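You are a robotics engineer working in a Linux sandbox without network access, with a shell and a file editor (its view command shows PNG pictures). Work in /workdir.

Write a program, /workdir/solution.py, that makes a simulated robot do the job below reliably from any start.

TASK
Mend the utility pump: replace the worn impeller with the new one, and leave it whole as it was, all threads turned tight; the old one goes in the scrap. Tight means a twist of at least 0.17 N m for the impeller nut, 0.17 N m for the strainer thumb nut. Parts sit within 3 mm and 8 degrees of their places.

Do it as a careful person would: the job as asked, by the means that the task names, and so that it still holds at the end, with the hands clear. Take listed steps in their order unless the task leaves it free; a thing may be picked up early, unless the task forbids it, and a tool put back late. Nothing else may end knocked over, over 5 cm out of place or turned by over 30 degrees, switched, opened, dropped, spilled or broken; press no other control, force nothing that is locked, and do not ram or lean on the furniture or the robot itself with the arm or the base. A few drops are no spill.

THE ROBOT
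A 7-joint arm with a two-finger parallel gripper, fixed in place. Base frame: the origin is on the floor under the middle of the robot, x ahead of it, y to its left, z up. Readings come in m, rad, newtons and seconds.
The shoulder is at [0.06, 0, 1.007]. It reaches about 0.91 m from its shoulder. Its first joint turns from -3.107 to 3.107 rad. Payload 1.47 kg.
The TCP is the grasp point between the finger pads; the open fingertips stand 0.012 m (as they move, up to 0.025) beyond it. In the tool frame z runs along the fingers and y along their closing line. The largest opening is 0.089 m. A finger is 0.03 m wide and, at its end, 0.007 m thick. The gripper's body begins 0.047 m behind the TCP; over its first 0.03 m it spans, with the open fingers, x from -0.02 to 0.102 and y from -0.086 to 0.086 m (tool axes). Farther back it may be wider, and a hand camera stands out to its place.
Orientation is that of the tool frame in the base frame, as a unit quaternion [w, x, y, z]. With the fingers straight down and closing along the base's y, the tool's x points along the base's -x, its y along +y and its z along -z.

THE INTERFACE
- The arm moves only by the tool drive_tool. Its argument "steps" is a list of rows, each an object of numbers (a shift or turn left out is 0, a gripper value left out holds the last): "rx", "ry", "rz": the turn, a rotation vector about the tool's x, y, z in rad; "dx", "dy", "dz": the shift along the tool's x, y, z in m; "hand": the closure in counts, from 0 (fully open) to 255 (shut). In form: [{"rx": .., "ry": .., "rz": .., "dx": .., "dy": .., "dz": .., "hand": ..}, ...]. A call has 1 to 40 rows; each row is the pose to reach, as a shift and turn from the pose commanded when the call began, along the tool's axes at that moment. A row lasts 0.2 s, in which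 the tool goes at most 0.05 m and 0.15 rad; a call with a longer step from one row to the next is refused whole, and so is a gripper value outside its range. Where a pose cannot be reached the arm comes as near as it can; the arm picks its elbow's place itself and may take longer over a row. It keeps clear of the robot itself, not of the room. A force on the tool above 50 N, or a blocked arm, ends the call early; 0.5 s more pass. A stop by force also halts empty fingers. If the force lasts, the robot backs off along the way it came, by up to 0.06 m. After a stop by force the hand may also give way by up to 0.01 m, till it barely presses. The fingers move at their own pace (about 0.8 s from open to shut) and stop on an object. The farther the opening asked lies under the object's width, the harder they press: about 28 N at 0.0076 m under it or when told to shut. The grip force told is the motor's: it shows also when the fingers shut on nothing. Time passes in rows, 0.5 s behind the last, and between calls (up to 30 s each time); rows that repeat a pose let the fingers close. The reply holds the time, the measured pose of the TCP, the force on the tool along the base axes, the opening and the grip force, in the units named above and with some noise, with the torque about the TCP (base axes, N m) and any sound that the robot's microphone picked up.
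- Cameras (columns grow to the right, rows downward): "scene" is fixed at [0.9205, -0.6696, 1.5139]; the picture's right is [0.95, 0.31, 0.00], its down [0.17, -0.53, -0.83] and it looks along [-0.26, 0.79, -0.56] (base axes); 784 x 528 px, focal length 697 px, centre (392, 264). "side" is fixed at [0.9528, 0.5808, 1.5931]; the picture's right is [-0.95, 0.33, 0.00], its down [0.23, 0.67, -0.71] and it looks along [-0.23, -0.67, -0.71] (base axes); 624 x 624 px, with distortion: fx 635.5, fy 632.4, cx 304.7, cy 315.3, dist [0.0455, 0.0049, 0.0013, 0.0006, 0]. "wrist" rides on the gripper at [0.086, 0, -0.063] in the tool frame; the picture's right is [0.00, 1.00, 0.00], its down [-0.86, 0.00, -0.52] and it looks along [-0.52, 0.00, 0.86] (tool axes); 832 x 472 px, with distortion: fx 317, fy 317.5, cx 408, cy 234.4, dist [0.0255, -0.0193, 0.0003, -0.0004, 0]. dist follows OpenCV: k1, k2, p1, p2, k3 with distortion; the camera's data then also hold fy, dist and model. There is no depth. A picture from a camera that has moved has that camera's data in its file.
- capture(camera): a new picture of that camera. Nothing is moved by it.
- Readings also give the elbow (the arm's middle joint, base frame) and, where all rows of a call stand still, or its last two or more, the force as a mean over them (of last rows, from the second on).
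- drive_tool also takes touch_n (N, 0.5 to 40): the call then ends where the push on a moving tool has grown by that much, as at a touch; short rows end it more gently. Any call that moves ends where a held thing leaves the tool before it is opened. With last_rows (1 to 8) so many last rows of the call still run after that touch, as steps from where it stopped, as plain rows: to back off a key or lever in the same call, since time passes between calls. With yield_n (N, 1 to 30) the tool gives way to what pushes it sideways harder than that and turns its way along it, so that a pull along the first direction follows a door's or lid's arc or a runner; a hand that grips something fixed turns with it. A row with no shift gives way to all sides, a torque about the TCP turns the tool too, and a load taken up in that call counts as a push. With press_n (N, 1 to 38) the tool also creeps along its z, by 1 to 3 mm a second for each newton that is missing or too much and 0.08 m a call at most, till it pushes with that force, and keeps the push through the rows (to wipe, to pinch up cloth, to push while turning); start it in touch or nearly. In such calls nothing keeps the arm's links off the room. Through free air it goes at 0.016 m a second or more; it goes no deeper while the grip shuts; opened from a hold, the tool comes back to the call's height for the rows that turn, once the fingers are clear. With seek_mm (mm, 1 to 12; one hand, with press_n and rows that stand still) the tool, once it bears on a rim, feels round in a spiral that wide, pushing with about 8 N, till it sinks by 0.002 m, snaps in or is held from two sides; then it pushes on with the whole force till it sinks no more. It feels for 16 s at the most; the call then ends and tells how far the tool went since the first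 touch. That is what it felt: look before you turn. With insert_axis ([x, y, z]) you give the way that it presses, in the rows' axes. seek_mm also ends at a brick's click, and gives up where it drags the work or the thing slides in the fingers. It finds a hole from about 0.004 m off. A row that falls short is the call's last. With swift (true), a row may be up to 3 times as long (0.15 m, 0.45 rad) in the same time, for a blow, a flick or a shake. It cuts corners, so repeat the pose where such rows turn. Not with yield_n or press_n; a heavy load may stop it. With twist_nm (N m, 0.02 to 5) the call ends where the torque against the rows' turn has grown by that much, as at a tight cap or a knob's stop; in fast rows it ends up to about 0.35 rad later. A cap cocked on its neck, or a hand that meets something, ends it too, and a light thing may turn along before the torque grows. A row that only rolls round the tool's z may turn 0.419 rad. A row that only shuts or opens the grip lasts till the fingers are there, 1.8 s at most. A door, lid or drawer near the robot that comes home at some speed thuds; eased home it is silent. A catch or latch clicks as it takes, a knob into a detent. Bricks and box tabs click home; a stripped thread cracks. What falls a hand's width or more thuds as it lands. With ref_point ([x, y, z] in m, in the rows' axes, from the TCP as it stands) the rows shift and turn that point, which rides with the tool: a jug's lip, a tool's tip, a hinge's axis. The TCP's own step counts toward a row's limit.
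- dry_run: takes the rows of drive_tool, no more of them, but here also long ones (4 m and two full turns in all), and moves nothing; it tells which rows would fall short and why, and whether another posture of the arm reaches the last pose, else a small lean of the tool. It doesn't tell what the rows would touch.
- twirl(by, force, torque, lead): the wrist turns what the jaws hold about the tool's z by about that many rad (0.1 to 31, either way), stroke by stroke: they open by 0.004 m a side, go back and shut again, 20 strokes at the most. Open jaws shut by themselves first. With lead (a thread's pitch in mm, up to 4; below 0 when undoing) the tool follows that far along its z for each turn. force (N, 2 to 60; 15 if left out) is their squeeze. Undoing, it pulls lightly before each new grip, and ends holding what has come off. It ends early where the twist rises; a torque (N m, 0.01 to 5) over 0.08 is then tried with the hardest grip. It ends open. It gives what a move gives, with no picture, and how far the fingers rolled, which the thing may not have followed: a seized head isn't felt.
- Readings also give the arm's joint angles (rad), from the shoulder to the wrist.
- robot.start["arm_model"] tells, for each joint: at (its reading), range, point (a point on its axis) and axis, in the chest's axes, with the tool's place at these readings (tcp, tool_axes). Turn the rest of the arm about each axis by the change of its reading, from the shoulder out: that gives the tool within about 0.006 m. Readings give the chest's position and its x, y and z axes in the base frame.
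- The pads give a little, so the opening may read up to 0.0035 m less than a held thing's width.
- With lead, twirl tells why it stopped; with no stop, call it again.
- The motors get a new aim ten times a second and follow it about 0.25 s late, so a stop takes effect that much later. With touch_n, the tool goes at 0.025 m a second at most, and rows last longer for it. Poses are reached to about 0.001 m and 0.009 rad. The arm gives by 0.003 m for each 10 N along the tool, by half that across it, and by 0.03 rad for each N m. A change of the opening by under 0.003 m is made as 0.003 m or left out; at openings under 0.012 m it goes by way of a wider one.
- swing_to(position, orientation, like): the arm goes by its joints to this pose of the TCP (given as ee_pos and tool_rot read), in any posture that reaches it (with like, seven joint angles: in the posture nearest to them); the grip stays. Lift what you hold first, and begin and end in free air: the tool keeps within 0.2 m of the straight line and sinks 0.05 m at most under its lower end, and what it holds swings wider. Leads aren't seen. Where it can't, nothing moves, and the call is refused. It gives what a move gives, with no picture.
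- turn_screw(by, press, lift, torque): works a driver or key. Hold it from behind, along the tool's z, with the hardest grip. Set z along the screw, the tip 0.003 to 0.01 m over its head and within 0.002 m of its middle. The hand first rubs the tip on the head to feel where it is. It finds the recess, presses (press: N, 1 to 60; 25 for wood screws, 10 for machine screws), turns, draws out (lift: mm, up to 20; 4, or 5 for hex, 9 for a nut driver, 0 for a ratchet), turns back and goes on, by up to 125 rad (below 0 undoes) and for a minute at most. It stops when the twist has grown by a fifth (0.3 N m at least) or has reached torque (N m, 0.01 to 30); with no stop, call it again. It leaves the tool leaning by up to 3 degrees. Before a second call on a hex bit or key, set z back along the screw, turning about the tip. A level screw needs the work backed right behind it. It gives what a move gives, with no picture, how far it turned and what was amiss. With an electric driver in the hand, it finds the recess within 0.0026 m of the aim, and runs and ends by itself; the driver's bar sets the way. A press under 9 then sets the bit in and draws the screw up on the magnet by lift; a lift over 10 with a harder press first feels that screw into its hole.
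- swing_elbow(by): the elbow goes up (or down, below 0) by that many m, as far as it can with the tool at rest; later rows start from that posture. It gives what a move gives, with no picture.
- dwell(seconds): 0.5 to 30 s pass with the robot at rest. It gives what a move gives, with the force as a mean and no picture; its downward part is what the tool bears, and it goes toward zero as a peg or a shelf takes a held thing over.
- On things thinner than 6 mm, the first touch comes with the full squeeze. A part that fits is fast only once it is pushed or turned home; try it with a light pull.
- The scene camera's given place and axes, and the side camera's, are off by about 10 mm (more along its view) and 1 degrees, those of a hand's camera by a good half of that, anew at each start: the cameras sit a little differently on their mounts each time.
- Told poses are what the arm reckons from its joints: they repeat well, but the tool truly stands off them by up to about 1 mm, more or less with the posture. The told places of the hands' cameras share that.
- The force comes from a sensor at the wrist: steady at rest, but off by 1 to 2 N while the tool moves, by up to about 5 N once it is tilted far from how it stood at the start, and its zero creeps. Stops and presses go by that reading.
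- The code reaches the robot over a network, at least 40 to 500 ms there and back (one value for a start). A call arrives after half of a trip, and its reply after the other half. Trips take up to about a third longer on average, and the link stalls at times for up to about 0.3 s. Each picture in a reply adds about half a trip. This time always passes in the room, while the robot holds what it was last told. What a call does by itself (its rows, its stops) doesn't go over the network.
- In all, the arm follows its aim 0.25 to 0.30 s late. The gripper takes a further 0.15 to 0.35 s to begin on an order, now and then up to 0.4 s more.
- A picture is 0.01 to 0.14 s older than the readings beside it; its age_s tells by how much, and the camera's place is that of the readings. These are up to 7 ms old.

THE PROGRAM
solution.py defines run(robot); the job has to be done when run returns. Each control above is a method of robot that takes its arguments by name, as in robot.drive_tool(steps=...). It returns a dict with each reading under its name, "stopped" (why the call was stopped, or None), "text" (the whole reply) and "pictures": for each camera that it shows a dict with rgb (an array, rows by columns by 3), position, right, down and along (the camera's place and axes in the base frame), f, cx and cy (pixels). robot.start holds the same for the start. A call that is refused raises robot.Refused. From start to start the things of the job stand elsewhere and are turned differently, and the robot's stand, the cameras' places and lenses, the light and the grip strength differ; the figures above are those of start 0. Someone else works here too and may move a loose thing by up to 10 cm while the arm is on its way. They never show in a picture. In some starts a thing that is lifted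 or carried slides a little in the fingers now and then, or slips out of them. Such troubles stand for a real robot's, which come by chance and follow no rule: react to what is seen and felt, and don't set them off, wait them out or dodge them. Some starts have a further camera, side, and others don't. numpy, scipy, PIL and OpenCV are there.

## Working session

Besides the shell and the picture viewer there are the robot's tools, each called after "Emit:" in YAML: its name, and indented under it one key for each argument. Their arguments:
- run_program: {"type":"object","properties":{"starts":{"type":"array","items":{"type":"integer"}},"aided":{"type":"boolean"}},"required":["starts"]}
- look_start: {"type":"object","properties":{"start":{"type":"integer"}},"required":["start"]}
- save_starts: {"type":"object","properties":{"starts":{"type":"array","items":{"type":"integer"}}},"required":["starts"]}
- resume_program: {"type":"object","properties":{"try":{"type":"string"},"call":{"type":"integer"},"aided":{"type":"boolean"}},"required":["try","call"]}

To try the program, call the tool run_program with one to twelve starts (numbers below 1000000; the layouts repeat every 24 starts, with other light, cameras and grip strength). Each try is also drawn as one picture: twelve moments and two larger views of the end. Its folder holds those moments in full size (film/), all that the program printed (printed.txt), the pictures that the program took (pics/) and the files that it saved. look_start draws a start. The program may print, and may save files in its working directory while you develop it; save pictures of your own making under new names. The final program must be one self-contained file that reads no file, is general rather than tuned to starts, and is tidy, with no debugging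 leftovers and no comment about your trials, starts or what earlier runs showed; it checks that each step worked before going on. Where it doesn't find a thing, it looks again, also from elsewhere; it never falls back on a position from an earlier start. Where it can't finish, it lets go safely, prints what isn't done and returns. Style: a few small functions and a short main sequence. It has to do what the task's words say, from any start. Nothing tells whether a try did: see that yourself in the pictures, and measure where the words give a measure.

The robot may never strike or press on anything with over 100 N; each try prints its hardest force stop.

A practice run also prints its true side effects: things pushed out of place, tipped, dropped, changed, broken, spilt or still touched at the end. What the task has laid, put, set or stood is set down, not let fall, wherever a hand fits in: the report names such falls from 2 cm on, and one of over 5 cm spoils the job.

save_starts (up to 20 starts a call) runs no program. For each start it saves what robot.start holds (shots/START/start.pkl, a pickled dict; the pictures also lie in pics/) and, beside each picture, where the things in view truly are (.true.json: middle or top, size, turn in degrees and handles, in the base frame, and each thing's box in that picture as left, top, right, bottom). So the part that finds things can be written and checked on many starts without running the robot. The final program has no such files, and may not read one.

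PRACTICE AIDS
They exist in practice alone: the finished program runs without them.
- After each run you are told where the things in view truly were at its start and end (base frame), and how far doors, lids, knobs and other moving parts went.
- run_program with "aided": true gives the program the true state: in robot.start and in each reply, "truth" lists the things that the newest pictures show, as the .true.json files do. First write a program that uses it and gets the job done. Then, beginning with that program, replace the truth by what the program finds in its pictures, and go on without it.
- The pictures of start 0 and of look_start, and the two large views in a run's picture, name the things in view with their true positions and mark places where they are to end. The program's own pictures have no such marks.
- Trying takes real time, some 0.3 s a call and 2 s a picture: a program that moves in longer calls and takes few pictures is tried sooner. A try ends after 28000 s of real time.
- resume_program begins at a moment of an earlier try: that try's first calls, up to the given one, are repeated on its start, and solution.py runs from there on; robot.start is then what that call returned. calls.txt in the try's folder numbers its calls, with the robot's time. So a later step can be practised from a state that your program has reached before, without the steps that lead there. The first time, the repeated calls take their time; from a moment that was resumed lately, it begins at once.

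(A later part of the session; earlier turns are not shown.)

```bash
cd /workdir; sed -n 420,860p dev/main.py
```

```text
        borne += len(weights) * np.sqrt(spread / max(full, 1))
        wanted += max(len(weights), 0.45 * len(facing(view, edges, pose)[0]), 1)
    return borne / wanted


def settle(residuals, start):
    """Robust least squares; the numbers are scaled so that 1 is a likely size for each."""
    return least_squares(lambda x: np.append(residuals(x), x), start, loss="soft_l1", f_scale=0.5, max_nfev=25).x


def refine(views, edges, pose, slack, spans=(4, 3, 2)):
    """Moves the pose onto the pictures' edges; slack is how far each of its numbers may be off."""
    ways = np.diag(slack)[np.flatnonzero(slack)]
    step = np.zeros(len(ways))
    for span in spans:
        matches = [match(view, edges, pose + step @ ways, span) for view in views]
        step = settle(lambda x: misfits(views, pose + x @ ways, matches), step)
    return pose + step @ ways


def votes(view, edges, pose, shifts):
    """How well the picture's edges run along the given ones, with the pose moved by each of the shifts."""
    points, _, normals = facing(view, edges, pose)
    if not len(points):
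        return np.zeros(len(shifts))
    few = slice(None, None, 1 + len(points) // 45)
    energy, aligned = alignment(view, view.project(on_pose(pose, points[few]) + shifts[:, None]), normals[few])
    return (aligned / (energy + (1.5 * EDGE_FLOOR) ** 2)).mean(1)


def fit_kind(views, kind, pose, rise):
    """Centres a part's model on the pictures and turns it to match: the agreement and the pose. An overturned part
    gets a little credit, as the edges of its underside are faint."""
    slant = 0.1 * (np.sin(tilt_of(pose)) > 0.01)
    pose = refine(views, kind.rings, pose, [0.003, 0.003, rise, 0, slant, slant])
    if kind.period:
        turned = [pose + make_pose(0 * UP, turn) for turn in np.arange(-kind.period / 2, kind.period / 2, 0.025)]
        pose = max(turned, key=lambda pose: agreement(views, kind.edges[len(kind.rings):], pose))
        pose = refine(views, kind.edges, pose, [0.003, 0.003, rise, 0.03, slant, slant])
    return agreement(views, kind.edges, pose) + 0.08 * (tilt_of(pose) > 2.8), pose


def find(views, kind, feet, yaw, lies=((0, 0),), rise=0.0, count=4):
    """The likeliest (agreement, pose) pairs, best first, for such a part with one of these feet and one of these
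    leans. Its height may be off by rise."""
    feet, guesses = feet.reshape(-1, 3), []
    tiles = np.rint((feet - feet.mean(0)) / 0.1) @ [1, 100, 0] if len(feet) else []
    for tile, lean in product(np.unique(tiles), lies):
        points = feet[tiles == tile]
        middle = points.mean(0)
        score = sum(votes(view, kind.rings, kind.resting(middle, yaw, lean), points - middle) for view in views)
        guesses += [(peak, kind.resting(foot, yaw, lean)) for peak, foot in peaks(points, score, 3, 0.006)]
    fits = [fit_kind(views, kind, pose, rise) for _, pose in best_first(guesses)[:count]]
    return best_first(fits) or [(0.0, None)]


def confirm(view, kind, pose):
    """The part's exact pose if it shows about so, and no other way up fits better; else None."""
    feet = floor_plan(kind.foot(pose), 0.008, 0.0008)
    score, seen = find([view], kind, feet, pose[3], [pose[4:]])[0]
    others = [lean for lean in leans(kind.rests) if abs(np.hypot(*lean) - tilt_of(pose)) > 1]
    rival = find([view], kind, feet, pose[3], others)[0][0]
    favour = 0.1 if tilt_of(pose) > 2.8 else 0.03       # from straight above, an overturned nut looks upright
    return seen if score > max(FAIR_FIT, rival - favour) and apart(seen, pose) < 0.005 else None


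def find_pump(view, near, reach):
    """The pose of the whole pump, at whatever height it shows, or None."""
    grid = floor_plan(near, reach, 0.0015 + reach / 200)
    feet = np.array([grid + z * UP for z in np.arange(-0.04, 0.041, 0.008)])
    score, pose = find([view], WHOLE_PUMP, feet, near[3], rise=0.01)[0]
    return pose if score > FAIR_FIT else None


def find_held(view, kind, expected):
    """Where the part sits between the fingers. One picture hardly tells its height, so the expected one stands
    unless the part has clearly slid."""
    def fitted(start, rise):
        slack = [0.002, 0.002, rise, 0.03 * bool(kind.period), 0.005, 0.005]
        pose = refine([view], kind.edges, start, slack, (8, 5, 3, 2))
        return agreement([view], kind.edges, pose) - 8 * np.linalg.norm((pose - expected)[:3]), pose

    slides = [expected + make_pose(slide * UP) for slide in np.arange(-0.009, 0.01, 0.003)]
    score, pose = best_first(fitted(start, 0.001) for start in slides)[0]
    if abs(pose[2] - expected[2]) < 0.002:
        score, pose = fitted(make_pose(at_height(pose, expected[2]), pose[3]), 0)
    return pose if score > 0.8 * FAIR_FIT else expected


def find_tray(view, near, reach):
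    """The pose of the scrap tray, a rectangle that is red just inside its outline and not outside, or None."""
    grid = floor_plan(near[:3] + TRAY_HEIGHT * UP, reach, 0.002)
    red = (2 * view.colour("red", grid) - view.shows(grid)).astype(np.float32)
    patch, fits = floor_plan(0 * UP, 0.11, 0.002), []
    for yaw in np.arange(0, np.pi, 0.1):
        outside = (abs(in_pose(make_pose(UP, yaw), patch))[..., :2] - TRAY_SIZE / 2).max(-1)
        inner, outer = abs(outside + 0.01) < 0.01, abs(outside - 0.01) < 0.01
        score = cv2.filter2D(red, -1, (inner / inner.sum() - outer / outer.sum()) / 2, borderType=cv2.BORDER_CONSTANT)
        fits += [(peak, make_pose(at_height(point, near[2]), yaw)) for peak, point in peaks(grid, score, 1, reach)]
    score, pose = best_first(fits)[0]
    return pose if score > 0.6 else None


def pump_guesses(views):
    """Places where the fixed cameras show a black top over a teal body, the likeliest first."""
    grid = floor_plan(at_height(SHOULDER, USUAL_BENCH_HEIGHT), 0.75, 0.01)
    guesses = []
    for view in views:
        front = np.arctan2(view.eye[1] - grid[..., 1], view.eye[0] - grid[..., 0])
        top = [view.colour("black", grid + 0.04 * heading(angle) + 0.165 * UP) for angle in around(9)]
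        body = [view.colour("teal", grid + radius * heading(front + angle) + z * UP)
                for radius, z in ((0.069, 0.115), (0.05, 0.075)) for angle in (-1, -0.5, 0, 0.5, 1)]
        score = cv2.GaussianBlur(np.mean(top, 0) * np.mean(body, 0), (0, 0), 1.0)
        score *= abs(apart(grid, SHOULDER) - 0.52) < 0.25
        guesses += peaks(grid, score, 2, 0.15)
    return [point for score, point in best_first(guesses) if score > 0.03]


# ---------------------------------------------------------------- the arm

HAND_TO_TOOL = np.diag([1.0, -1.0, -1.0])


def over(point, yaw):
    """The hand upright over a point, or leaning outward by as little as brings the point within the arm's reach.
    The yaw is the nearest that the last joint allows."""
    tilts = np.arange(0, 0.6, 0.01)
    out = apart(point, SHOULDER) - 0.076 * np.cos(tilts) - 0.247 * np.sin(tilts)
    up = point[2] - SHOULDER[2] + 0.247 * np.cos(tilts) - 0.076 * np.sin(tilts)
    tilt = tilts[np.maximum(np.hypot(out, up), 0.638).argmin()]
    yaw = azimuth(point) + np.clip(wrap(yaw - azimuth(point)), -WRIST_RANGE, WRIST_RANGE)
    return make_pose(point, yaw, tilt * heading(azimuth(point) - QUARTER))


def tilted(point, yaw, tilt):
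    """The hand at a point, tilted about its closing line."""
    return make_pose(point, azimuth(point) + wrap(yaw - azimuth(point)), tilt * heading(yaw - QUARTER))


def raised(pose, z):
    """The same hand pose, but at least this high, and leaning if it takes that to get there."""
    point = at_height(pose, max(z, pose[2]))
    return make_pose(point, pose[3], max(pose, over(point, pose[3]), key=tilt_of)[4:])


def path(start, goal, step):
    """Poses from just after the start to the goal, each no farther from the last than a row may go."""
    way = goal - start
    count = int(max(np.linalg.norm(way[:3]) / step, (abs(way[3]) + tilt_of(way)) / 0.13)) + 1
    return np.linspace(start, goal, count + 1)[1:]


class Arm:
    """The robot with its latest readings. The hand's yaw runs on past half a turn, as the last joint does."""

    def __init__(self, robot):
        self.robot, self.mount = robot, np.zeros(6)
        self.held, self.load = None, None       # the part in the fingers, and its pose in the hand's frame
        self.note(robot.start)
        camera = robot.start["pictures"]["wrist"]
        self.camera_offset = (camera["position"] - self.pose[:3]) @ camera_axes(camera)

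    def note(self, reply):
        turn = Rotation.from_quat(np.roll(reply["tool_rot"], -1)).as_matrix() @ HAND_TO_TOOL
        self.pose = pose_from(reply["ee_pos"], turn)
        by_joints = azimuth(self.pose) - reply["joint angles"][6]
        self.pose[3] = by_joints + wrap(self.pose[3] - by_joints)
        self.width = reply["grip_width"]
        if self.held and (self.width < self.held.kind.shut + 0.003 or "left the tool" in (reply["stopped"] or "")):
            self.held = None
            raise Slipped
        return reply

    def look(self):
        picture = self.robot.capture(camera="wrist")["pictures"]["wrist"]
        picture = dict(picture, position=self.pose[:3] + camera_axes(picture) @ self.camera_offset)
        return View(picture, self.mount, (self.pose, self.width))

    def swing(self, point):
        """Goes over a point with the elbow up and the camera outward."""
        turn = Rotation.from_matrix(turn_of(over(point, azimuth(point))) @ HAND_TO_TOOL)
        self.note(self.robot.swing_to(position=point.tolist(), orientation=np.roll(turn.as_quat(), 1).tolist(),
                                      like=[float(azimuth(point)), 0.1, 0, 1.5, 0, 1.4, 0]))

    def rows(self, poses):
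        turns = Rotation.from_matrix([turn_of(self.pose).T @ turn_of(pose) for pose in poses]).as_rotvec()
        steps = np.hstack([in_pose(self.pose, poses[:, :3]) @ HAND_TO_TOOL, turns @ HAND_TO_TOOL])
        return [dict(zip(("dx", "dy", "dz", "rx", "ry", "rz"), step.tolist())) for step in steps]

    def can_reach(self, above, goal):
        poses = np.vstack([np.linspace(raised(self.pose, above[2]), above, 7), np.linspace(above, goal, 4)[1:]])
        return "would fall short" not in self.robot.dry_run(steps=self.rows(poses))

    def drive(self, goal, step, **options):
        """Goes along a straight line as far as the arm reaches; returns why it was stopped, if it was."""
        poses = path(self.pose, goal, step)
        for first in range(0, len(poses), 20):
            reply = self.note(self.robot.drive_tool(steps=self.rows(poses[first:first + 20]), **options))
            if reply["stopped"] or "short by" in reply["text"]:
                break
        return reply["stopped"]

    def move(self, goal, step=0.04):
        """Goes to a pose through free air, and once more if that ends beside it."""
        for _ in range(2):
            stopped = self.drive(goal, step)
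            if stopped:
                raise Unfinished(f"the arm met something ({stopped})")
            if np.linalg.norm((self.pose - goal)[:3]) < 0.003:
                break

    def feel(self, goal):
        """Goes slowly toward the pose; tells whether it touched something on the way."""
        return bool(self.drive(goal, 0.04, touch_n=3.5))

    def rise(self, z):
        if self.pose[2] < z - 0.003:
            self.move(raised(self.pose, z), step=0.02)

    def seek(self):
        """Feels round with the held part for its seat; tells whether it has found one."""
        return "it sank" in (self.note(self.robot.drive_tool(steps=[{}] * 3, press_n=8, seek_mm=3))["stopped"] or "")

    def set_fingers(self, width):
        self.held = None
        if abs(width - self.width) > 0.003:
            self.note(self.robot.drive_tool(steps=[{"hand": float(np.clip(255 * (1 - width / 0.0905), 0, 255))}]))

    def twirl(self, way, **options):
        """Turns a nut on (1) or off (-1) till the wrist reports a stop; returns that report and the turns made."""
        rolled = 0.0
        for _ in range(4):
            reply = self.note(self.robot.twirl(by=31 * way, lead=1000 * THREAD_PITCH * way, force=30, **options))
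            rolled += way * reply["fingers rolled"]
            if reply["stopped"]:
                break
        return reply["stopped"] or "", rolled / (2 * np.pi)


def search(arm, near, height, yaw, spot):
    """Looks at a place from one viewpoint after another till spot finds something in the picture."""
    arm.rise(height)
    for aside, higher, turn in VIEWPOINTS:
        arm.move(over(at_height(near, height + higher) + aside * heading(azimuth(near) + QUARTER), yaw + turn))
        found = spot(arm.look())
        if found is not None:
            return found
    return None


# ---------------------------------------------------------------- finding the pump

def spot_pump(arm):
    """Finds the pump roughly: a guess from the fixed cameras, borne out by the wrist camera."""
    cameras = [name for name in arm.robot.start["pictures"] if name != "wrist"]
    for _ in range(2):
        views = [View(arm.robot.capture(camera=name)["pictures"][name]) for name in cameras]
        ahead = at_height(SHOULDER + 0.5 * heading(azimuth(arm.pose)), USUAL_BENCH_HEIGHT)
        for guess in pump_guesses(views)[:3] + [ahead]:
            near, height = make_pose(guess, azimuth(guess) - QUARTER), guess[2] + 0.37
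            arm.swing(at_height(guess, height))
            pump = search(arm, near, height, azimuth(guess), lambda view: find_pump(view, near, 0.15))
            if pump is not None:
                return pump
    raise Unfinished("the pump is not to be seen")


def circle_pump(arm, pump):
    """Pictures of the pump from all round, each with the pose that it shows."""
    sightings = []
    for aside, height, turn in ((0, 0.27, -2.2), (0, 0.24, -1.1), (0.07, 0.27, 0), (0, 0.235, 0),
                                (-0.07, 0.27, 0), (0, 0.24, 1.1), (0, 0.27, 2.2)):
        arm.move(over(on_pose(pump, (aside, 0, height)), azimuth(pump) + turn))
        view = arm.look()
        sightings.append((view, find_pump(view, pump, 0.04)))
    return [(view, pose) for view, pose in sightings if pose is not None]


def feel_height(arm, pump):
    """The pump's pose with its height set right, from a touch on the strainer's handle."""
    handle = on_pose(pump, (0, 0, PUMP_HEIGHT + FINGER_LENGTH))
    arm.rise(handle[2] + 0.04)
    arm.move(over(handle + 0.04 * UP, pump[3] + QUARTER))
    arm.set_fingers(0.014)
    arm.set_fingers(0)
    if not arm.feel(over(handle - 0.04 * UP, pump[3] + QUARTER)):
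        raise Unfinished("the pump is not felt where it was seen")
    pump = pump + make_pose((arm.pose[2] + TOUCH_GIVE - handle[2]) * UP)
    arm.rise(pump[2] + LOOK_HEIGHT)
    return pump


def calibrate(arm, pump):
    """Solves for the pump's pose and the wrist camera's mount, so that all pictures of the pump agree."""
    sightings = circle_pump(arm, pump)
    if len(sightings) < 4:
        raise Unfinished("the pump does not show clearly")
    views, poses = zip(*sightings)
    rough = feel_height(arm, np.median(poses, 0))

    def apply(x):
        arm.mount = x[:6] * [0.005, 0.005, 0.015, 0.01, 0.01, 0.01]
        for view in views:
            view.set_mount(arm.mount)
        return rough + make_pose((0.01 * x[6], 0.01 * x[7], 0), 0.05 * x[8])

    x = np.zeros(9)
    for _ in range(5):
        matches = [match(view, WHOLE_PUMP.edges, pose, 2) for view, pose in zip(views, poses)]
        x = settle(lambda x: misfits(views, apply(x), matches), x)
        poses = [apply(x)] * len(views)
    if agreement(views, WHOLE_PUMP.edges, poses[0]) < FAIR_FIT:
        raise Unfinished("the pictures of the pump do not agree")
    return poses[0]


# ---------------------------------------------------------------- the bench

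@dataclass
class Bench:
    """What is known of the work place."""
    pump: np.ndarray
    tray: np.ndarray = None
    parts: list = field(default_factory=list)
    views: list = field(default_factory=list)
    clutter: list = field(default_factory=list)     # (pose, solids) of unknown things that were felt
    blocked: list = field(default_factory=list)     # grips that did not come off

    def pose(self, point):
        return make_pose(on_pose(self.pump, point), self.pump[3])

    def inset(self, points):
        """How far points lie inside the bench's near edges."""
        return (in_pose(self.pump, points[..., :3])[..., :2] - BENCH_CORNER).min(-1)

    def among_vanes(self, part):
        """Whether this is the impeller's nut, lying on an impeller in the housing."""
        inside = part.kind is IMPELLER_NUT and 0.012 < apart(part.kind.centre(part.pose), self.pump) < 0.042
        return inside and any(other.kind is IMPELLER and other.seated for other in self.parts)


class Relief:
    """A map of how high things stand on the bench, but for one part."""

    def __init__(self, bench, but):
        self.pump, self.grid = bench.pump, on_pose(bench.pump, floor_plan(0 * UP, MAP_REACH, MAP_CELL))
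        self.heights, self.grown = self.grid[..., 2].copy(), {}
        parts = [(part.pose, part.kind) for part in bench.parts if part is not but]
        things = [(bench.pump, PUMP_SOLIDS), *[(bench.tray, TRAY_SOLIDS)] * (bench.tray is not None), *bench.clutter]
        for pose, solids in things:
            for top, inside in self.covered(pose, solids):
                self.heights[inside] = top
        for pose, kind in parts:
            for top, inside in self.covered(make_pose(kind.foot(pose)), kind.solids):
                self.heights[inside] = np.maximum(self.heights[inside], top)

    def covered(self, pose, solids):
        local = in_pose(pose, self.grid)
        for x, y, half_x, half_y, radius, top in solids:
            beyond = np.maximum(abs(local[..., 0] - x) - half_x, 0), np.maximum(abs(local[..., 1] - y) - half_y, 0)
            yield pose[2] + top, np.hypot(*beyond) <= radius

    def at(self, points, margin=0.0):
        """The greatest height within the margin of each point."""
        if margin not in self.grown:
            disc = apart(floor_plan(0 * UP, margin, MAP_CELL), UP) < margin + MAP_CELL / 2
            self.grown[margin] = cv2.dilate(self.heights, disc.astype(np.uint8))
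        cells = np.rint((in_pose(self.pump, points)[..., :2] + MAP_REACH) / MAP_CELL).astype(int)
        return self.grown[margin][tuple(np.moveaxis(cells.clip(0, len(self.heights) - 1), -1, 0)[::-1])]

    def ground(self, points):
        """The height at which something comes to lie at each point. Nothing stays on the chart."""
        heights = self.at(points)
        return np.where(heights < self.pump[2] + CHART_HEIGHT - 0.01, heights, self.pump[2])

    def crowding(self, points):
        """A cost for coming down with these points of the hand: high where they would hit, low where they pass near."""
        depths = [max((self.at(points, margin) - points[:, 2]).max(), 0) for margin in (0.0025, 0.0075, 0.015)]
        return np.power(np.array(depths) / 0.01, 0.25) @ [4, 0.4, 0.1]


def free_spots(bench, part):
    """The best places for a part: bare bench, in easy reach, with room for the hand. Small parts, which may roll,
    stay near their seats and far from the bench's edges."""
    radius, relief = part.kind.radius, Relief(bench, part)
    grid, free = relief.grid, relief.heights < bench.pump[2] + 0.002
    for other in bench.parts:
        if other is not part and other.spot is not None:
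            free &= apart(grid, other.spot) > other.kind.radius
    gap = MAP_CELL * cv2.distanceTransform(free.astype(np.uint8), cv2.DIST_L2, 5) - radius
    wood = np.max([view.colour("wood", grid) for view in bench.views], 0)
    bare = cv2.blur(wood, (int(2 * radius / MAP_CELL) + 5,) * 2)
    reach, inset, from_pump = abs(apart(grid, SHOULDER) - 0.48), bench.inset(grid), apart(grid, bench.pump)
    merit = 0.4 * bare + 10 * np.minimum(gap, 0.035) + 8 * np.minimum(from_pump, 0.16) - 2 * np.maximum(reach, 0.13)
    merit -= 0.5 * (relief.at(grid, 0.08) > bench.pump[2] + PUMP_HEIGHT)
    if QUARTER in part.kind.rests:
        merit += 3 * np.minimum(inset, 0.2) - 2 * from_pump - 0.5 * apart(grid, part.seat)
    else:
        merit += 3 * np.minimum(from_pump, 0.25) - 1.5 * from_pump - 0.3 * apart(grid, bench.pose((-0.2, -0.1, 0)))
    allowed = (gap > 0.008) & (reach < 0.2) & (inset > radius + 0.015) & (from_pump > 0.14)
    if not allowed.any():
        raise Unfinished(f"there is no room on the bench for the {part.name}")
    return [make_pose(spot, bench.pump[3]) for _, spot in peaks(grid, np.where(allowed, merit, -np.inf), 6, 0.04)]


def route(arm, relief, goal):
    """The hand's pose over the goal, as low as it can get there with the hand and its load clear of everything."""
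    points = hand_points(arm.width)
    if arm.held:
        edges = arm.held.kind.edges[:, :3]
        points = np.vstack([points, on_pose(arm.load, edges), on_pose(arm.load, edges * [1, 1, 0])])
    swept = np.array([on_pose(pose * [1, 1, 0, 1, 1, 1], points) for pose in path(arm.pose, goal, 0.01)])
    floor = np.maximum(relief.at(swept, 0.015), relief.pump[2] + STRAINER.height)
    return raised(goal, (floor - swept[..., 2]).max() + 0.018)


def travel(arm, relief, goal):
    above = route(arm, relief, goal)
    arm.rise(above[2])
    arm.move(above)


# ---------------------------------------------------------------- finding loose things

def locate_tray(arm, bench):
    """Looks where the scrap tray stands now; returns the middle of its floor."""
    near = bench.pose(BESIDE_PUMP) if bench.tray is None else bench.tray
    tray = search(arm, near, near[2] + LOOK_HEIGHT + 0.03, azimuth(near), lambda view: find_tray(view, near, 0.35))
    if tray is None:
        raise Unfinished("the scrap tray is not to be seen")
    bench.tray = tray
    return make_pose(tray[:3] + TRAY_FLOOR * UP, bench.pump[3])


def look_at(arm, relief, place, yaw, height=LOOK_HEIGHT):
    travel(arm, relief, over(at_height(place, max(relief.pump[2] + height, place[2] + 0.1)), yaw))
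    return arm.look()


def footholds(bench, relief, near, reach, cell):
    """Points around a place on which something may lie."""
```

```bash
cd /workdir; sed -n 860,1300p dev/main.py
```

```text
    """Points around a place on which something may lie."""
    feet = floor_plan(near, reach, cell).reshape(-1, 3)
    feet[:, 2] = relief.ground(feet)
    return feet[(bench.inset(feet) > -0.01) & (apart(feet, SHOULDER) < 0.85)]


def unclaimed(bench, part, fits):
    """The fits, best first, but for those that lie on another known part with a rim of the same size."""
    def claims(other, pose):
        alike = any(abs(radius - part.kind.radius) < 0.002 for *_, radius, _ in other.kind.solids)
        gap = np.linalg.norm(part.kind.centre(pose) - other.kind.centre(other.pose))
        return other is not part and alike and gap < other.kind.height / 2 + 0.005

    return best_first((score, pose) for score, pose in fits
                      if pose is not None and not any(claims(other, pose) for other in bench.parts))


def inspect(arm, bench, relief, part, near):
    """Looks closely at a place from three sides, for the part lying flat or leaning on something: the best fits."""
    def grounded(pose):
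        flat = kind.settled(pose, relief.ground(kind.foot(pose)))
        return flat if abs(flat[2] - pose[2]) < 0.01 and tilt_of(flat - pose) < 0.0025 / kind.radius else pose

    kind, yaw = part.kind, part.pose[3]
    views = [look_at(arm, relief, near, azimuth(near, bench.pump) + turn, 0.1) for turn in (-1.4, 0, 1.4)]
    feet = footholds(bench, relief, near, 0.024, 0.0015)
    flat = find(views, kind, feet, yaw, leans(kind.rests), count=6)
    feet = np.vstack([feet * [1, 1, 0] + z * UP for z in near[2] + np.arange(-0.036, 0.04, 0.004)])
    feet = feet[feet[:, 2] > bench.pump[2] - 0.003]
    loose = find(views, kind, feet, yaw, leans(kind.rests + kind.slants), rise=0.004, count=8)
    return unclaimed(bench, part, flat + [(score - 0.05, grounded(pose)) for score, pose in loose if score])


def suspects(arm, bench, relief, part):
    """Places where a missing part may lie: what looks like it near where it was, then all round the pump."""
    kind, last = part.kind, part.kind.foot(part.pose)
    places = [on_pose(bench.pump, reach * side) for reach in (0.16, 0.32) for side in heading(around(7))]
    places = [place for place in places if bench.inset(place) > 0 and 0.25 < apart(place, SHOULDER) < 0.78]
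    doubtful = []
    for place in [last, *sorted([*places, on_pose(bench.pump, 0.15 * UP)], key=lambda place: apart(place, last))]:
        view = look_at(arm, relief, place, azimuth(place, bench.pump))
        feet = footholds(bench, relief, place, 0.149, 0.0017)
        fits = unclaimed(bench, part, find([view], kind, feet, part.pose[3], leans(kind.rests), count=12))
        yield from (kind.foot(pose) for score, pose in fits if score > GOOD_FIT + 0.1)
        if place is last:
            yield last
        doubtful += fits
    yield from (kind.foot(pose) for score, pose in best_first(doubtful)[:40] if score > FAIR_FIT)


def hunt(arm, bench, relief, part):
    """Inspects one suspect after another till the part fits well at one; failing that, a fair fit will do."""
    arm.set_fingers(WIDE_OPEN)
    tried, best = [], ((FAIR_FIT + GOOD_FIT) / 2, None)
    for near in suspects(arm, bench, relief, part):
        if all(apart(near, place) > 0.015 for place in tried):
            tried.append(near)
            best = best_first([best, *inspect(arm, bench, relief, part, near)])[0]
            if best[0] > GOOD_FIT:
                break
    if best[1] is None:
        raise Unfinished(f"the {part.name} is not to be seen")
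    return best[1]


def look_among_vanes(arm, bench, relief):
    """The rough pose of the impeller's nut if its steel shows between the vanes and the housing's wall, else None."""
    centre, sides = on_pose(bench.pump, FLANGE_HEIGHT * UP), heading(around(90))
    patches = centre + 0.03 * sides[:, None] + floor_plan(0 * UP, 0.005, 0.00125).reshape(-1, 3)
    views = [look_at(arm, relief, centre, azimuth(centre) + turn, 0.1) for turn in (-2.1, -0.7, 0.7, 2.1)]
    steel = np.mean([view.colour("steel", patches) for view in views], (0, 2))
    side = azimuth((steel * (sides @ sides[steel.argmax()] > 0.9)) @ sides, UP)
    pose = IMPELLER_NUT.resting(centre + 0.031 * heading(side) - 0.013 * UP, 0, QUARTER * heading(side + QUARTER))
    return pose if steel.max() > 0.3 else None


def locate(arm, bench, part):
    """Finds a part where it was left, or else wherever it has got to."""
    relief = Relief(bench, part)
    pose = confirm(look_at(arm, relief, part.pose, part.pose[3] + QUARTER), part.kind, part.pose)
    if bench.among_vanes(part) or (pose is None and part.kind is IMPELLER_NUT and apart(part.pose, part.seat) < 0.08):
        pose = look_among_vanes(arm, bench, relief)
    part.pose = hunt(arm, bench, relief, part) if pose is None else pose


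def is_seen(arm, bench, kind, pose):
    """Tells whether such a part shows at this pose on the pump."""
    def spot(view):
        seen = confirm(view, kind, pose)
        return seen if seen is not None and apart(seen, pose) < 0.0025 else None

    return search(arm, pose, bench.pump[2] + LOOK_HEIGHT + 0.015, pose[3] + QUARTER, spot) is not None


def survey(arm, pump):
    """Looks over the bench, finds the tray and the new impeller, and keeps a place free for each cover."""
    bench = Bench(pump)
    covers = [Part(name, kind, bench.pose(seat), bench.pose(seat)) for name, kind, seat in COVERS]
    worn = Part("worn impeller", IMPELLER, bench.pose(IMPELLER_SEAT), bench.pose(IMPELLER_SEAT))
    new = Part("new impeller", IMPELLER, bench.pose(IMPELLER_SEAT), bench.pose(BEFORE_PUMP))
    bench.parts = [*covers, worn, new]
    arm.set_fingers(WIDE_OPEN)
    for point in ((-0.19, 0.05, 0.33), (0.08, -0.13, 0.33)):
        arm.move(over(on_pose(pump, point), pump[3] + QUARTER))
        bench.views.append(arm.look())
    locate_tray(arm, bench)
    locate(arm, bench, new)
    for part in sorted(covers[:-1], key=lambda part: -part.kind.radius):
        part.spot = free_spots(bench, part)[0]
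    return bench


# ---------------------------------------------------------------- choosing a grip

# regrip is None if the part can go straight to its place, else the hand's tilt for setting it down on the way.
Grip = namedtuple("Grip", "cost pose regrip", defaults=[None])


def turns(period):
    return wrap(around(round(2 * np.pi / period) if period else 24))


def square_grips(kind, pose, period):
    """Grips along the part's axis that lie a period apart."""
    point = on_pose(pose, kind.hold * UP)
    return [Grip(0.03 * abs(turn), make_pose(point, tilted(point, pose[3] + QUARTER + turn, 0)[3], pose[4:]))
            for turn in turns(period)]


def pad_depth(tilt, pad_point=None):
    """How far a point of the finger pad lies under the TCP when the hand is tilted; by default its lowest corner."""
    across, along = (-FINGER_HALF_WIDTH * np.sign(tilt), FINGER_LENGTH) if pad_point is None else pad_point
    return along * np.cos(tilt) - across * np.sin(tilt)


def righting(kind, tipped, tilt, pad_point):
    """The cost and the hand's tilt for setting a part down so that it comes to rest as near upright as may be."""
    results = abs(wrap(tipped + HAND_TILTS - tilt))
    choices = []
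    for rest in kind.rests:
        miss = abs(results - rest)
        fall = pad_depth(HAND_TILTS) - pad_depth(HAND_TILTS, pad_point) - kind.half_height(results)
        costs = 2 + rest / QUARTER + miss + 40 * np.maximum(fall, 0) + 5 * (miss > (0.2 if rest else 0.55))
        choices += zip(costs, HAND_TILTS)
    return min(choices)


def corner_grips(kind, pose):
    """Grips with a corner of the fingertips and the hand tilted, for a part that lies over or is hard to reach."""
    axis, level = turn_of(pose)[:, 2], np.sin(tilt_of(pose)) < 0.1
    lowest = kind.hold - FINGER_LENGTH
    middle = kind.half_height(tilt_of(pose)) + lowest / 2
    yaws = pose[3] + QUARTER + turns(kind.period) if level else azimuth(axis, UP) + turns(0)
    for yaw, tilt, corner in product(yaws, HAND_TILTS, (-1, 1)):
        tip = np.array([corner * FINGER_HALF_WIDTH, FINGER_LENGTH])
        inward = np.array([-corner, -1])
        inset = (pad_depth(tilt) + lowest - middle - pad_depth(tilt, tip)) / pad_depth(tilt, inward)
        if inset > 0.0035 and pad_depth(tilt, inward) < -0.5:
            across, along = pad_point = tip + min(inset, 0.012) * inward
            point = kind.foot(pose) + (middle + pad_depth(tilt, pad_point)) * UP
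            point -= (across * np.cos(tilt) + along * np.sin(tilt)) * heading(yaw)
            cost, regrip = righting(kind, np.arctan2(-axis @ heading(yaw), axis[2]), tilt, pad_point)
            askew = abs(axis @ heading(yaw + QUARTER)) > 0.15
            yield Grip(4.5 if askew else cost + 0.1 * abs(tilt), tilted(point, yaw, tilt), tilt if askew else regrip)


def grips(part):
    """All the ways to take a part as it lies."""
    kind, pose = part.kind, part.pose
    if part.seated:
        return square_grips(kind, pose, 2 * np.pi)
    upright, rolls = tilt_of(pose) < 0.1, QUARTER in kind.rests
    return [*square_grips(kind, pose, kind.period) * int(upright or not rolls),
            *(corner_grips(kind, pose) if upright or rolls else ())]


def choose(arm, bench, relief, part, options):
    """Of these grips, the cheapest that leaves the hand room and that the arm can reach."""
    points = hand_points(part.kind.opening)

    def cost(grip):
        failed = sum(distance(grip.pose, pose) < 0.6 for pose in bench.blocked)
        return grip.cost + relief.crowding(on_pose(grip.pose, points)) + 3 * failed

    for grip in sorted(options, key=cost)[:200]:
        if arm.can_reach(route(arm, relief, grip.pose), grip.pose):
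            return grip
    raise Unfinished(f"the {part.name} is out of reach")


# ---------------------------------------------------------------- handling the parts

def reach_for(arm, bench, part):
    """Brings the open fingers down around a part, looking at a loose one on the way. Returns the grip, or None if
    the part has moved or something is in the way."""
    relief = Relief(bench, part)
    grip = choose(arm, bench, relief, part, grips(part))
    arm.set_fingers(part.kind.opening)
    travel(arm, relief, raised(grip.pose, grip.pose[2] + 0.07))
    for above in (0,) if part.seated else (0.07, 0.025, 0):
        touched = arm.feel(raised(grip.pose, grip.pose[2] + above))
        pose = confirm(arm.look(), part.kind, part.pose) if above else part.pose
        if pose is None or (touched and arm.pose[2] > grip.pose[2] + 0.003):
            bench.blocked.append(grip.pose)
            return None
        part.pose, chosen = pose, grip.pose
        grip = min(grips(part), key=lambda grip: distance(grip.pose, chosen))
    return grip


def take(arm, bench, part, grip):
    """Grips the part that the fingers stand around, unscrewing it if need be; tells whether it is well held."""
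    kind, load = part.kind, relative(arm.pose, part.pose)
    if kind.threaded and part.seated:
        arm.twirl(-1)
    else:
        arm.set_fingers(kind.shut)
    if arm.width < kind.shut + 0.003 or (grip.regrip is None and abs(arm.width - kind.width) > 0.003):
        arm.set_fingers(kind.opening)
        bench.blocked.append(grip.pose)
        return False
    arm.held, arm.load = part, load
    return True


def landing(arm, place, yaw, tilt):
    """The hand's pose at which the held part stands on a place, or the fingertips all but touch it."""
    hand = raised(tilted(place, yaw, tilt), place[2] + arm.held.kind.hold)
    hand[:3] += place[:3] - arm.held.kind.foot(absolute(hand, arm.load))
    hand[2] = max(hand[2], place[2] + pad_depth(tilt) + 0.001)
    return hand


def landings(arm, places, tilt, period=0):
    """All the ways to bring the held part down on the places, of which the first is the best."""
    return [Grip(0.15 * rank + 0.03 * abs(turn), landing(arm, place, place[3] + QUARTER + turn, tilt))
            for (rank, place), turn in product(enumerate(places), turns(period))]


def set_down(arm, bench, part, places, tilt=0.0):
    """Lowers the held part onto the best of the places till something bears it at the expected height, and lets go."""
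    kind = part.kind
    for leeway in (0.009, 0.013, 0.022, 0.022):
        options, relief = landings(arm, places(), tilt), Relief(bench, part)
        rest = choose(arm, bench, relief, part, options).pose
        lying = absolute(rest, arm.load)
        foot = at_height(kind.foot(lying), relief.ground(kind.foot(lying)))
        travel(arm, relief, rest)
        if arm.pose[2] > rest[2] + 0.06:
            arm.move(raised(rest, rest[2] + 0.055))
        if arm.feel(rest - make_pose(0.012 * UP)) and arm.pose[2] < rest[2] + leeway:
            break
        bench.clutter.append((make_pose(foot), [(0, 0, 0, 0, kind.radius, max(arm.pose[2] - rest[2], 0.005))]))
    else:
        raise Unfinished(f"nothing bears the {part.name} where it should")
    part.pose = kind.settled(lying, foot[2])
    arm.set_fingers(kind.opening)
    arm.rise(rest[2] + 0.07)


def check_place(arm, bench, part):
    """Looks where the part that was just set down lies."""
    seen = confirm(arm.look(), part.kind, part.pose)
    if seen is None:
        locate(arm, bench, part)
    else:
        part.pose = seen


def park(arm, bench, part):
    """Sets the held part aside: the impeller's nut on the pump's flange close by, all else on the bench."""
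    close_by = [bench.pose(FLANGE_SPOT)] * int(part.kind is IMPELLER_NUT and apart(arm.pose, bench.pump) < 0.07)
    set_down(arm, bench, part, lambda: [close_by.pop()] if close_by else free_spots(bench, part))
    check_place(arm, bench, part)
    part.spot = None
    return not part.seated


def scrap(arm, bench, part):
    """Sets the held part down in the scrap tray, and looks whether it lies there."""
    set_down(arm, bench, part, lambda: [locate_tray(arm, bench)])
    check_place(arm, bench, part)
    return apart(part.pose, locate_tray(arm, bench)) < 0.035


def insert(arm, bench, part):
    """Lowers the held part into its seat, or a nut onto the start of its thread; tells whether it went in."""
    kind, entry = part.kind, part.seat[:3] + THREAD_LENGTH * part.kind.threaded * UP
    travel(arm, Relief(bench, part), over(entry + (kind.hold + 0.025) * UP, part.seat[3] + QUARTER))
    held = find_held(arm.look(), kind, make_pose(arm.pose[:3] + arm.load[2] * UP, arm.pose[3] - QUARTER))
    goal = over(entry + arm.pose[:3] - held[:3], arm.pose[3] + wrap(part.seat[3] - held[3]))
    goal[2] = max(goal[2], entry[2] + fingertip(arm.width))
    arm.move(raised(goal, arm.pose[2]))
    arm.feel(over(goal[:3] - 0.005 * UP, goal[3]))
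    leeway = 0.0012 if kind.threaded else 0.003
    if arm.pose[2] > goal[2] + leeway and arm.seek():
        leeway = 0.003
    for _ in range(2):
        if arm.pose[2] > goal[2] + leeway:
            arm.feel(over(at_height(arm.pose, goal[2] - 0.005), goal[3]))
    return arm.pose[2] < goal[2] + leeway and apart(arm.pose, goal) < 0.005


def tighten(arm, part):
    """Runs a nut down its thread; tells whether it came tight, and only after the thread's whole length."""
    arm.move(over(part.seat[:3] + (THREAD_LENGTH + part.kind.hold + 0.001) * UP, arm.pose[3]))
    report, rolled = arm.twirl(1, torque=TIGHT)
    return "torque asked" in report and rolled > THREAD_LENGTH / THREAD_PITCH - 2


def fit(arm, bench, part):
    """Puts the held part into the pump. One that doesn't go in is set aside, to be taken afresh."""
    if not insert(arm, bench, part):
        park(arm, bench, part)
        return False
    part.pose = part.seat
    arm.set_fingers(part.kind.opening)
    return (not part.kind.threaded or tighten(arm, part)) and is_seen(arm, bench, part.kind, part.seat)


def tip_out(arm, bench, impeller):
    """Tilts the impeller that was just lifted out in the empty tray, whose rim catches the nut that lies on it.
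    Then sets the impeller aside."""
    if impeller.seated:
        relief, floor = Relief(bench, impeller), bench.tray + make_pose(TRAY_FLOOR * UP)
        yaw = choose(arm, bench, relief, impeller, landings(arm, [floor], HAND_TILTS[-1], QUARTER)).pose[3]
        poses = [landing(arm, floor + make_pose(0.003 * UP), yaw, tilt) for tilt in np.linspace(0, 0.9, 6)]
        travel(arm, relief, poses[0])
        bench.parts[len(COVERS) - 1].pose = floor
        for pose in (*poses, poses[0] + make_pose(0.05 * UP)):
            if arm.feel(pose):
                break
    return park(arm, bench, impeller)


def free_nut(arm, bench, nut):
    """Gets a nut out from among the vanes by lifting the impeller out with it, on the side away from the camera.
    What had to be undone for that is then done again."""
    *_, worn, new = bench.parts
    impeller = worn if worn.seated else new
    yaw = over(impeller.pose, azimuth(bench.pump, nut.kind.centre(nut.pose)))[3]
    impeller.pose = make_pose(impeller.pose, yaw - QUARTER)
    locate_tray(arm, bench)
    detour = [(park, worn), (tip_out, new), (park, nut), (scrap, worn), (fit, new)]
    for put, part in detour if impeller is new else [(tip_out, worn)]:
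        handle(arm, bench, put, part)


def handle(arm, bench, put, part):
    """Takes a part from wherever it is and puts it where it belongs, afresh each time that fails. A part that lies
    badly is first set down on free bench, the right way up or nearer to it."""
    for attempt in range(ATTEMPTS):
        if attempt or not part.seated:
            locate(arm, bench, part)
        if bench.among_vanes(part):
            free_nut(arm, bench, part)
            continue
        try:
            grip = reach_for(arm, bench, part)
            if grip is None or not take(arm, bench, part, grip):
                continue
            if grip.regrip is not None:
                set_down(arm, bench, part, lambda: free_spots(bench, part), grip.regrip)
            elif put(arm, bench, part):
                return
        except Slipped:
            if apart(arm.pose, part.pose) > 0.01 or not part.seated:
                below = at_height(arm.pose, Relief(bench, part).ground(arm.pose[:3]))
                part.pose = make_pose(below, arm.pose[3] - QUARTER)
            arm.set_fingers(part.kind.opening)
    raise Unfinished(f"the {part.name} would not go where it belongs")


def withdraw(arm, bench):
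    """Sets down whatever is still held, and takes the hand well clear."""
    with suppress(Unfinished, Slipped, arm.robot.Refused):
        if arm.held:
            park(arm, bench, arm.held)
    with suppress(Unfinished, Slipped, arm.robot.Refused):
        arm.rise(USUAL_BENCH_HEIGHT + 0.35)


def run(robot):
    arm, bench, steps = Arm(robot), None, None
    try:
        bench = survey(arm, calibrate(arm, spot_pump(arm)))
        *covers, worn, new = bench.parts
        steps = [(park, part) for part in covers] + [(scrap, worn)] + [(fit, part) for part in (new, *covers[::-1])]
        while steps:
            handle(arm, bench, *steps[0])
            steps.pop(0)
        if not is_seen(arm, bench, WHOLE_PUMP, bench.pump):
            raise Unfinished("the pump does not look whole")
        print("The pump is mended and the worn impeller is in the scrap tray.")
    except (Unfinished, robot.Refused) as trouble:
        left = "the whole job" if steps is None else ", ".join(f"{put.__name__} the {part.name}" for put, part in steps)
        print(f"Stopped, because {trouble}. Not done: {left or 'the last check'}.")
    withdraw(arm, bench)
```

```bash
cd /workdir; dev/lg.sh 037_start70 190 262 230; cat dev/lg.sh; ls runs | tail -15
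```

```text
# 190 choose impeller nut cost 0.00 crowd 0.00 [483.5, 314.0, 896.0] y60 t0@-90 regrip None
191 dt [impeller nut] move<travel<reach_for  :: t: 982.1 | [0.4837, 0.3134, 0.9664] | force: [-0.2, 0.8, 0.9] |  width: 0.0388 | force: 0.1 | 
192 dt [impeller nut] feel<reach_for  :: t: 983.3 | [0.4836, 0.3143, 0.9655] | force: [-0.3, 1.0, 0.6] |  width: 0.0388 | force: 0.2 | 
# 193 confirm ok at [483.5, 314.0, 870.0] y-30 t0@-90 :: 0.78 [484.1, 313.7, 870.0] y-30 t0@-90 / 0.44 [483.2, 312.0, 884.0] y-30 t180@-90 
194 dt [impeller nut] feel<reach_for  :: t: 987.1 | [0.4842, 0.3137, 0.9209] | force: [-0.3, 0.9, 0.4] |  width: 0.0388 | force: 0.0 | 
# 195 confirm ok at [484.1, 313.7, 870.0] y-30 t0@-90 :: 0.66 [483.7, 313.9, 870.0] y-30 t0@-90 / 0.54 [476.9, 302.0, 880.7] y-30 t81@60 
196 dt [impeller nut] feel<reach_for  :: t: 990.2 | [0.4837, 0.3139, 0.8964] | force: [-0.1, 0.8, 0.4] |  width: 0.0388 | force: 0.0 | 
197 dt [impeller nut] set_fingers<take  :: t: 992.2 | [0.4837, 0.3138, 0.8968] | force: [-0.3, 0.5, 0.6] |  width: 0.0204 | force: 27.3 | 
198 dt [impeller nut] move<rise<travel<insert  :: t: 994.3 | [0.4831, 0.3137, 0.9779] | force: [-0.3, 0.8, 0.1] |  width: 0.0204 | force: 28.2 | 
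199 dt [impeller nut] move<travel<insert<fit  :: t: 996.0 | [0.5241, 0.3537, 0.9768] | force: [-0.5, 0.7, 0.1] |  width: 0.0204 | force: 27.7 | 
# 200 held [-0.4, -0.2, 0.0, 0.0, -1.3, 2.0] agr 0.59 
201 dt [impeller nut] move<insert<fit  :: t: 998.1 | [0.523, 0.3548, 0.9779] | force: [-0.2, 0.8, 0.3] |  width: 0.0204 | force: 27.4 | 
202 dt [impeller nut] feel<insert<fit  :: t: 1002.1 | [0.5228, 0.3537, 0.9129] | force: [-1.0, 0.9, -3.1] |  width: 0.0204 | force: 27.7 | stopped in row 2: touch
203 dt [impeller nut] set_fingers<fit  :: t: 1004.0 | [0.5239, 0.3532, 0.9153] | force: [-0.3, 0.9, 0.6] |  width: 0.0372 | force: 0.2 | 
204 dt [impeller nut] move<tighten<fit  :: t: 1005.3 | [0.5233, 0.3541, 0.9132] | force: [-0.1, 0.8, 0.6] |  width: 0.0376 | force: 0.0 | 
205 twirl [impeller nut] twirl<tighten<fit {'by': 31, 'lead': 1.0, 'force': 30, 'torque': 0.25} :: t: 1049.2 | [0.5229, 0.3538, 0.911] | force: [-0.1, 1.0, 0.4] |  width: 0.0112 | force: 0.0 | fingers rolled: 3.037 | strokes: 5 | 
# 205 tighten FALSE impeller nut
206 dt [impeller nut] move<rise<travel<look_at  :: t: 1051.2 | [0.5226, 0.3538, 0.98] | force: [-0.3, 0.9, 0.5] |  width: 0.0112 | force: 0.1 | 
207 dt [impeller nut] move<travel<look_at<locate  :: t: 1052.8 | [0.5234, 0.3536, 0.9801] | force: [0.2, 0.6, 0.4] |  width: 0.0112 | force: 0.1 | 
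# 208 confirm NONE at [523.2, 353.7, 880.0] y-45 t0@-90 :: 0.46 [528.5, 357.9, 880.0] y-45 t0@-90 / 0.49 [527.0, 357.1, 894.0] y-45 t180@-90 
209 dt [impeller nut] move<travel<look_at<look_among_vanes  :: t: 1058.5 | [0.5231, 0.3542, 0.9788] | force: [-0.2, 0.8, 0.7] |  width: 0.0112 | force: 0.1 | 
211 dt [impeller nut] move<travel<look_at<look_among_vanes  :: t: 1062.6 | [0.5233, 0.3536, 0.9778] | force: [0.0, 0.9, 0.6] |  width: 0.0112 | force: 0.0 | 
213 dt [impeller nut] move<travel<look_at<look_among_vanes  :: t: 1066.6 | [0.5229, 0.3538, 0.9778] | force: [-0.2, 1.1, 0.4] |  width: 0.0112 | force: 0.0 | 
215 dt [impeller nut] move<travel<look_at<look_among_vanes  :: t: 1070.6 | [0.5236, 0.3528, 0.9701] | force: [0.1, 0.6, 0.6] |  width: 0.0112 | force: 0.0 | 
# 216 vanes [547.1, 355.2, 867.7] y0 t90@4 
217 dt [impeller nut] move<rise<search<locate_tray  :: t: 1072.8 | [0.5228, 0.3538, 1.0002] | force: [-0.2, 1.0, 0.0] |  width: 0.0112 | force: 0.1 | 
218 dt [impeller nut] move<search<locate_tray<free_nut  :: t: 1078.0 | [0.7298, 0.1767, 0.9997] | force: [-0.6, 0.6, 0.8] |  width: 0.0112 | force: 0.1 | 
220 dt [worn impeller] move<travel<look_at<locate  :: t: 1084.2 | [0.7297, 0.1766, 0.9813] | force: [-0.4, 0.7, 0.5] |  width: 0.0112 | force: 0.0 | 
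221 dt [worn impeller] move<travel<look_at<locate  :: t: 1085.9 | [0.7299, 0.1784, 0.9767] | force: [-0.1, 1.1, -0.6] |  width: 0.0112 | force: 0.0 | 
# 222 confirm ok at [729.6, 177.4, 744.0] y91 t0@-90 :: 0.67 [729.4, 176.9, 744.0] y91 t0@-90 / 0.00 None 
# 223 choose worn impeller cost 0.00 crowd 0.00 [729.4, 176.9, 785.5] y181 t0@-90 regrip None
224 dt [worn impeller] set_fingers<reach_for<free_nut<handle  :: t: 1089.0 | [0.7299, 0.1783, 0.9767] | force: [0.0, 0.8, 0.3] |  width: 0.0384 | force: 0.1 | 
225 dt [worn impeller] move<travel<reach_for  :: t: 1091.0 | [0.7293, 0.1769, 0.8558] | force: [-0.2, 0.9, 0.4] |  width: 0.0384 | force: 0.0 | 
226 dt [worn impeller] feel<reach_for<free_nut  :: t: 1092.4 | [0.7293, 0.1769, 0.8557] | force: [-0.1, 0.8, 0.6] |  width: 0.0384 | force: 0.1 | 
# 227 confirm ok at [729.4, 176.9, 744.0] y91 t0@-90 :: 0.65 [729.2, 177.1, 744.0] y90 t0@-90 / 0.00 None 
228 dt [worn impeller] feel<reach_for<free_nut  :: t: 1096.0 | [0.7295, 0.1771, 0.8107] | force: [-0.2, 0.7, 0.2] |  width: 0.0384 | force: 0.1 | 
# 229 confirm ok at [729.2, 177.1, 744.0] y90 t0@-90 :: 0.59 [729.7, 177.1, 744.0] y90 t0@-90 / 0.00 None 
230 dt [worn impeller] feel<reach_for<free_nut  :: t: 1099.1 | [0.7294, 0.1771, 0.785] | force: [0.1, 1.0, 0.6] |  width: 0.0384 | force: 0.1 | 
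231 dt [worn impeller] set_fingers<take<free_nut<handle  :: t: 1101.0 | [0.7294, 0.1772, 0.7854] | force: [-0.1, 1.1, 0.6] |  width: 0.0204 | force: 27.9 | 
# 232 choose worn impeller cost 0.00 crowd 0.00 [283.1, 286.6, 781.1] y45 t0@-90 regrip None
233 dt [worn impeller] move<rise<travel<set_down  :: t: 1103.9 | [0.7291, 0.1773, 0.8454] | force: [-0.3, 0.9, -0.1] |  width: 0.0204 | force: 28.2 | 
234 dt [worn impeller] move<travel<set_down<park  :: t: 1108.9 | [0.2834, 0.2853, 0.8445] | force: [-0.3, 1.2, 0.0] |  width: 0.0204 | force: 27.9 | 
235 dt [worn impeller] move<set_down<park  :: t: 1110.2 | [0.2826, 0.2877, 0.8362] | force: [0.0, 1.3, 0.0] |  width: 0.0204 | force: 27.9 | 
236 dt [worn impeller] feel<set_down<park  :: t: 1113.8 | [0.2844, 0.2862, 0.781] | force: [-0.1, 1.2, 0.4] |  width: 0.0204 | force: 27.9 | stopped in row 2: touch
237 dt [worn impeller] set_fingers<set_down<park<free_nut  :: t: 1115.7 | [0.2843, 0.2862, 0.781] | force: [-0.3, 1.2, 0.4] |  width: 0.0384 | force: 0.0 | 
238 dt [worn impeller] move<rise<set_down<park  :: t: 1117.5 | [0.2837, 0.2859, 0.8509] | force: [-0.3, 0.6, -0.1] |  width: 0.0384 | force: 0.0 | 
# 239 confirm ok at [282.8, 286.4, 740.0] y-45 t0@90 :: 0.66 [285.4, 286.4, 740.0] y-44 t0@-90 / 0.00 None 
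# 240 choose new impeller cost 0.00 crowd 0.00 [523.2, 353.7, 895.5] y184 t0@-90 regrip None
241 dt [new impeller] move<rise<travel<reach_for  :: t: 1121.2 | [0.2831, 0.2858, 0.9662] | force: [-0.1, 1.2, 0.4] |  width: 0.0384 | force: 0.2 | 
242 dt [new impeller] move<travel<reach_for  :: t: 1126.0 | [0.5232, 0.3538, 0.9648] | force: [-0.1, 1.1, 0.3] |  width: 0.0384 | force: 0.0 | 
243 dt [new impeller] feel<reach_for<free_nut  :: t: 1129.8 | [0.5236, 0.3545, 0.8959] | force: [-0.3, 1.1, 0.2] |  width: 0.0384 | force: 0.0 | 
244 dt [new impeller] set_fingers<take<free_nut<handle  :: t: 1131.6 | [0.5237, 0.3545, 0.8961] | force: [0.0, 0.7, 0.4] |  width: 0.0213 | force: 27.4 | 
# 245 choose new impeller cost 0.05 crowd 0.00 [712.5, 158.4, 795.6] y46 t60@-134 regrip None
246 dt [new impeller] move<rise<travel<tip_out  :: t: 1134.3 | [0.524, 0.3548, 0.9774] | force: [0.0, 1.2, -0.2] |  width: 0.0213 | force: 27.8 | 
247 dt [new impeller] move<travel<tip_out  :: t: 1139.6 | [0.7297, 0.1768, 0.9785] | force: [-0.2, 1.3, -0.1] |  width: 0.0213 | force: 28.0 | 
248 dt [new impeller] feel<tip_out<free_nut  :: t: 1148.2 | [0.7307, 0.1762, 0.7897] | force: [-0.4, 0.9, -0.1] |  width: 0.0213 | force: 27.6 | 
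249 dt [new impeller] feel<tip_out<free_nut  :: t: 1149.6 | [0.7255, 0.1723, 0.7949] | force: [0.3, 0.6, -0.5] |  width: 0.0213 | force: 28.1 | 
250 dt [new impeller] feel<tip_out<free_nut  :: t: 1151.0 | [0.723, 0.1678, 0.7985] | force: [0.2, 0.9, -0.2] |  width: 0.0213 | force: 28.1 | 
251 dt [new impeller] feel<tip_out<free_nut  :: t: 1152.7 | [0.7194, 0.1671, 0.8013] | force: [0.2, 1.1, 0.0] |  width: 0.0213 | force: 27.7 | 
252 dt [new impeller] feel<tip_out<free_nut  :: t: 1154.1 | [0.7169, 0.1625, 0.8029] | force: [0.1, 0.9, -0.3] |  width: 0.0213 | force: 27.9 | 
253 dt [new impeller] feel<tip_out<free_nut  :: t: 1155.7 | [0.7139, 0.1597, 0.8003] | force: [0.0, 0.8, 0.0] |  width: 0.0213 | force: 28.0 | 
254 dt [new impeller] feel<tip_out<free_nut  :: t: 1158.6 | [0.7297, 0.1756, 0.839] | force: [-0.1, 0.8, 0.0] |  width: 0.0213 | force: 27.6 | 
# 255 choose new impeller cost 0.00 crowd 0.00 [358.8, 548.8, 782.1] y45 t0@-90 regrip None
256 dt [new impeller] move<rise<travel<set_down  :: t: 1162.3 | [0.7288, 0.1762, 0.9772] | force: [0.0, 1.2, -0.3] |  width: 0.0213 | force: 27.0 | 
257 dt [new impeller] move<travel<set_down<park  :: t: 1166.1 | [0.3612, 0.5506, 0.9786] | force: [0.1, 1.0, 0.0] |  width: 0.0213 | force: 28.1 | 
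258 dt [new impeller] move<travel<set_down<park  :: t: 1167.6 | [0.3579, 0.5485, 0.9788] | force: [0.4, 0.7, 0.0] |  width: 0.0213 | force: 27.7 | 
259 dt [new impeller] move<set_down<park<tip_out  :: t: 1169.5 | [0.3587, 0.5493, 0.8376] | force: [0.0, 1.1, 0.2] |  width: 0.0213 | force: 28.1 | 
260 dt [new impeller] feel<set_down<park<tip_out  :: t: 1173.2 | [0.3586, 0.5488, 0.7815] | force: [-0.4, 1.0, -0.3] |  width: 0.0207 | force: 28.3 | stopped in row 2: touch
261 dt [new impeller] set_fingers<set_down<park<tip_out  :: t: 1175.0 | [0.3588, 0.549, 0.7818] | force: [-0.3, 0.9, 0.4] |  width: 0.0381 | force: 0.1 | 
262 dt [new impeller] move<rise<set_down<park  :: t: 1176.9 | [0.3589, 0.5491, 0.852] | force: [-0.3, 0.8, -0.5] |  width: 0.0381 | force: 0.1 | 
#!/bin/bash
# lg.sh run from to [width]
awk -v a=$2 -v b=$3 '{n=($1=="#")?$2:$1} n>=a && n<=b' runs/$1/log.txt | grep -v ' capture \| dry_run ' | sed 's/joint angles: \[[^]]*\]//; s/tool_rot: \[[^]]*\]//; s/drive_tool/dt/; s/|  |/|/g; s/the force on the tool changed by as much as was asked/touch/; s/grip_//g; s/ee_pos: //; s/torque: \[[^]]*\] |//; s/drive<//; s/<handle//; s/; the commanded pose is now the measured one//; s/{.touch_n.: 3.5}//' | cut -c1-${4:-250}
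036_start57
036_start58
036_start59
037_start60
037_start61
037_start62
037_start63
037_start64
037_start65
037_start66
037_start67
037_start68
037_start69
037_start70
037_start71
```

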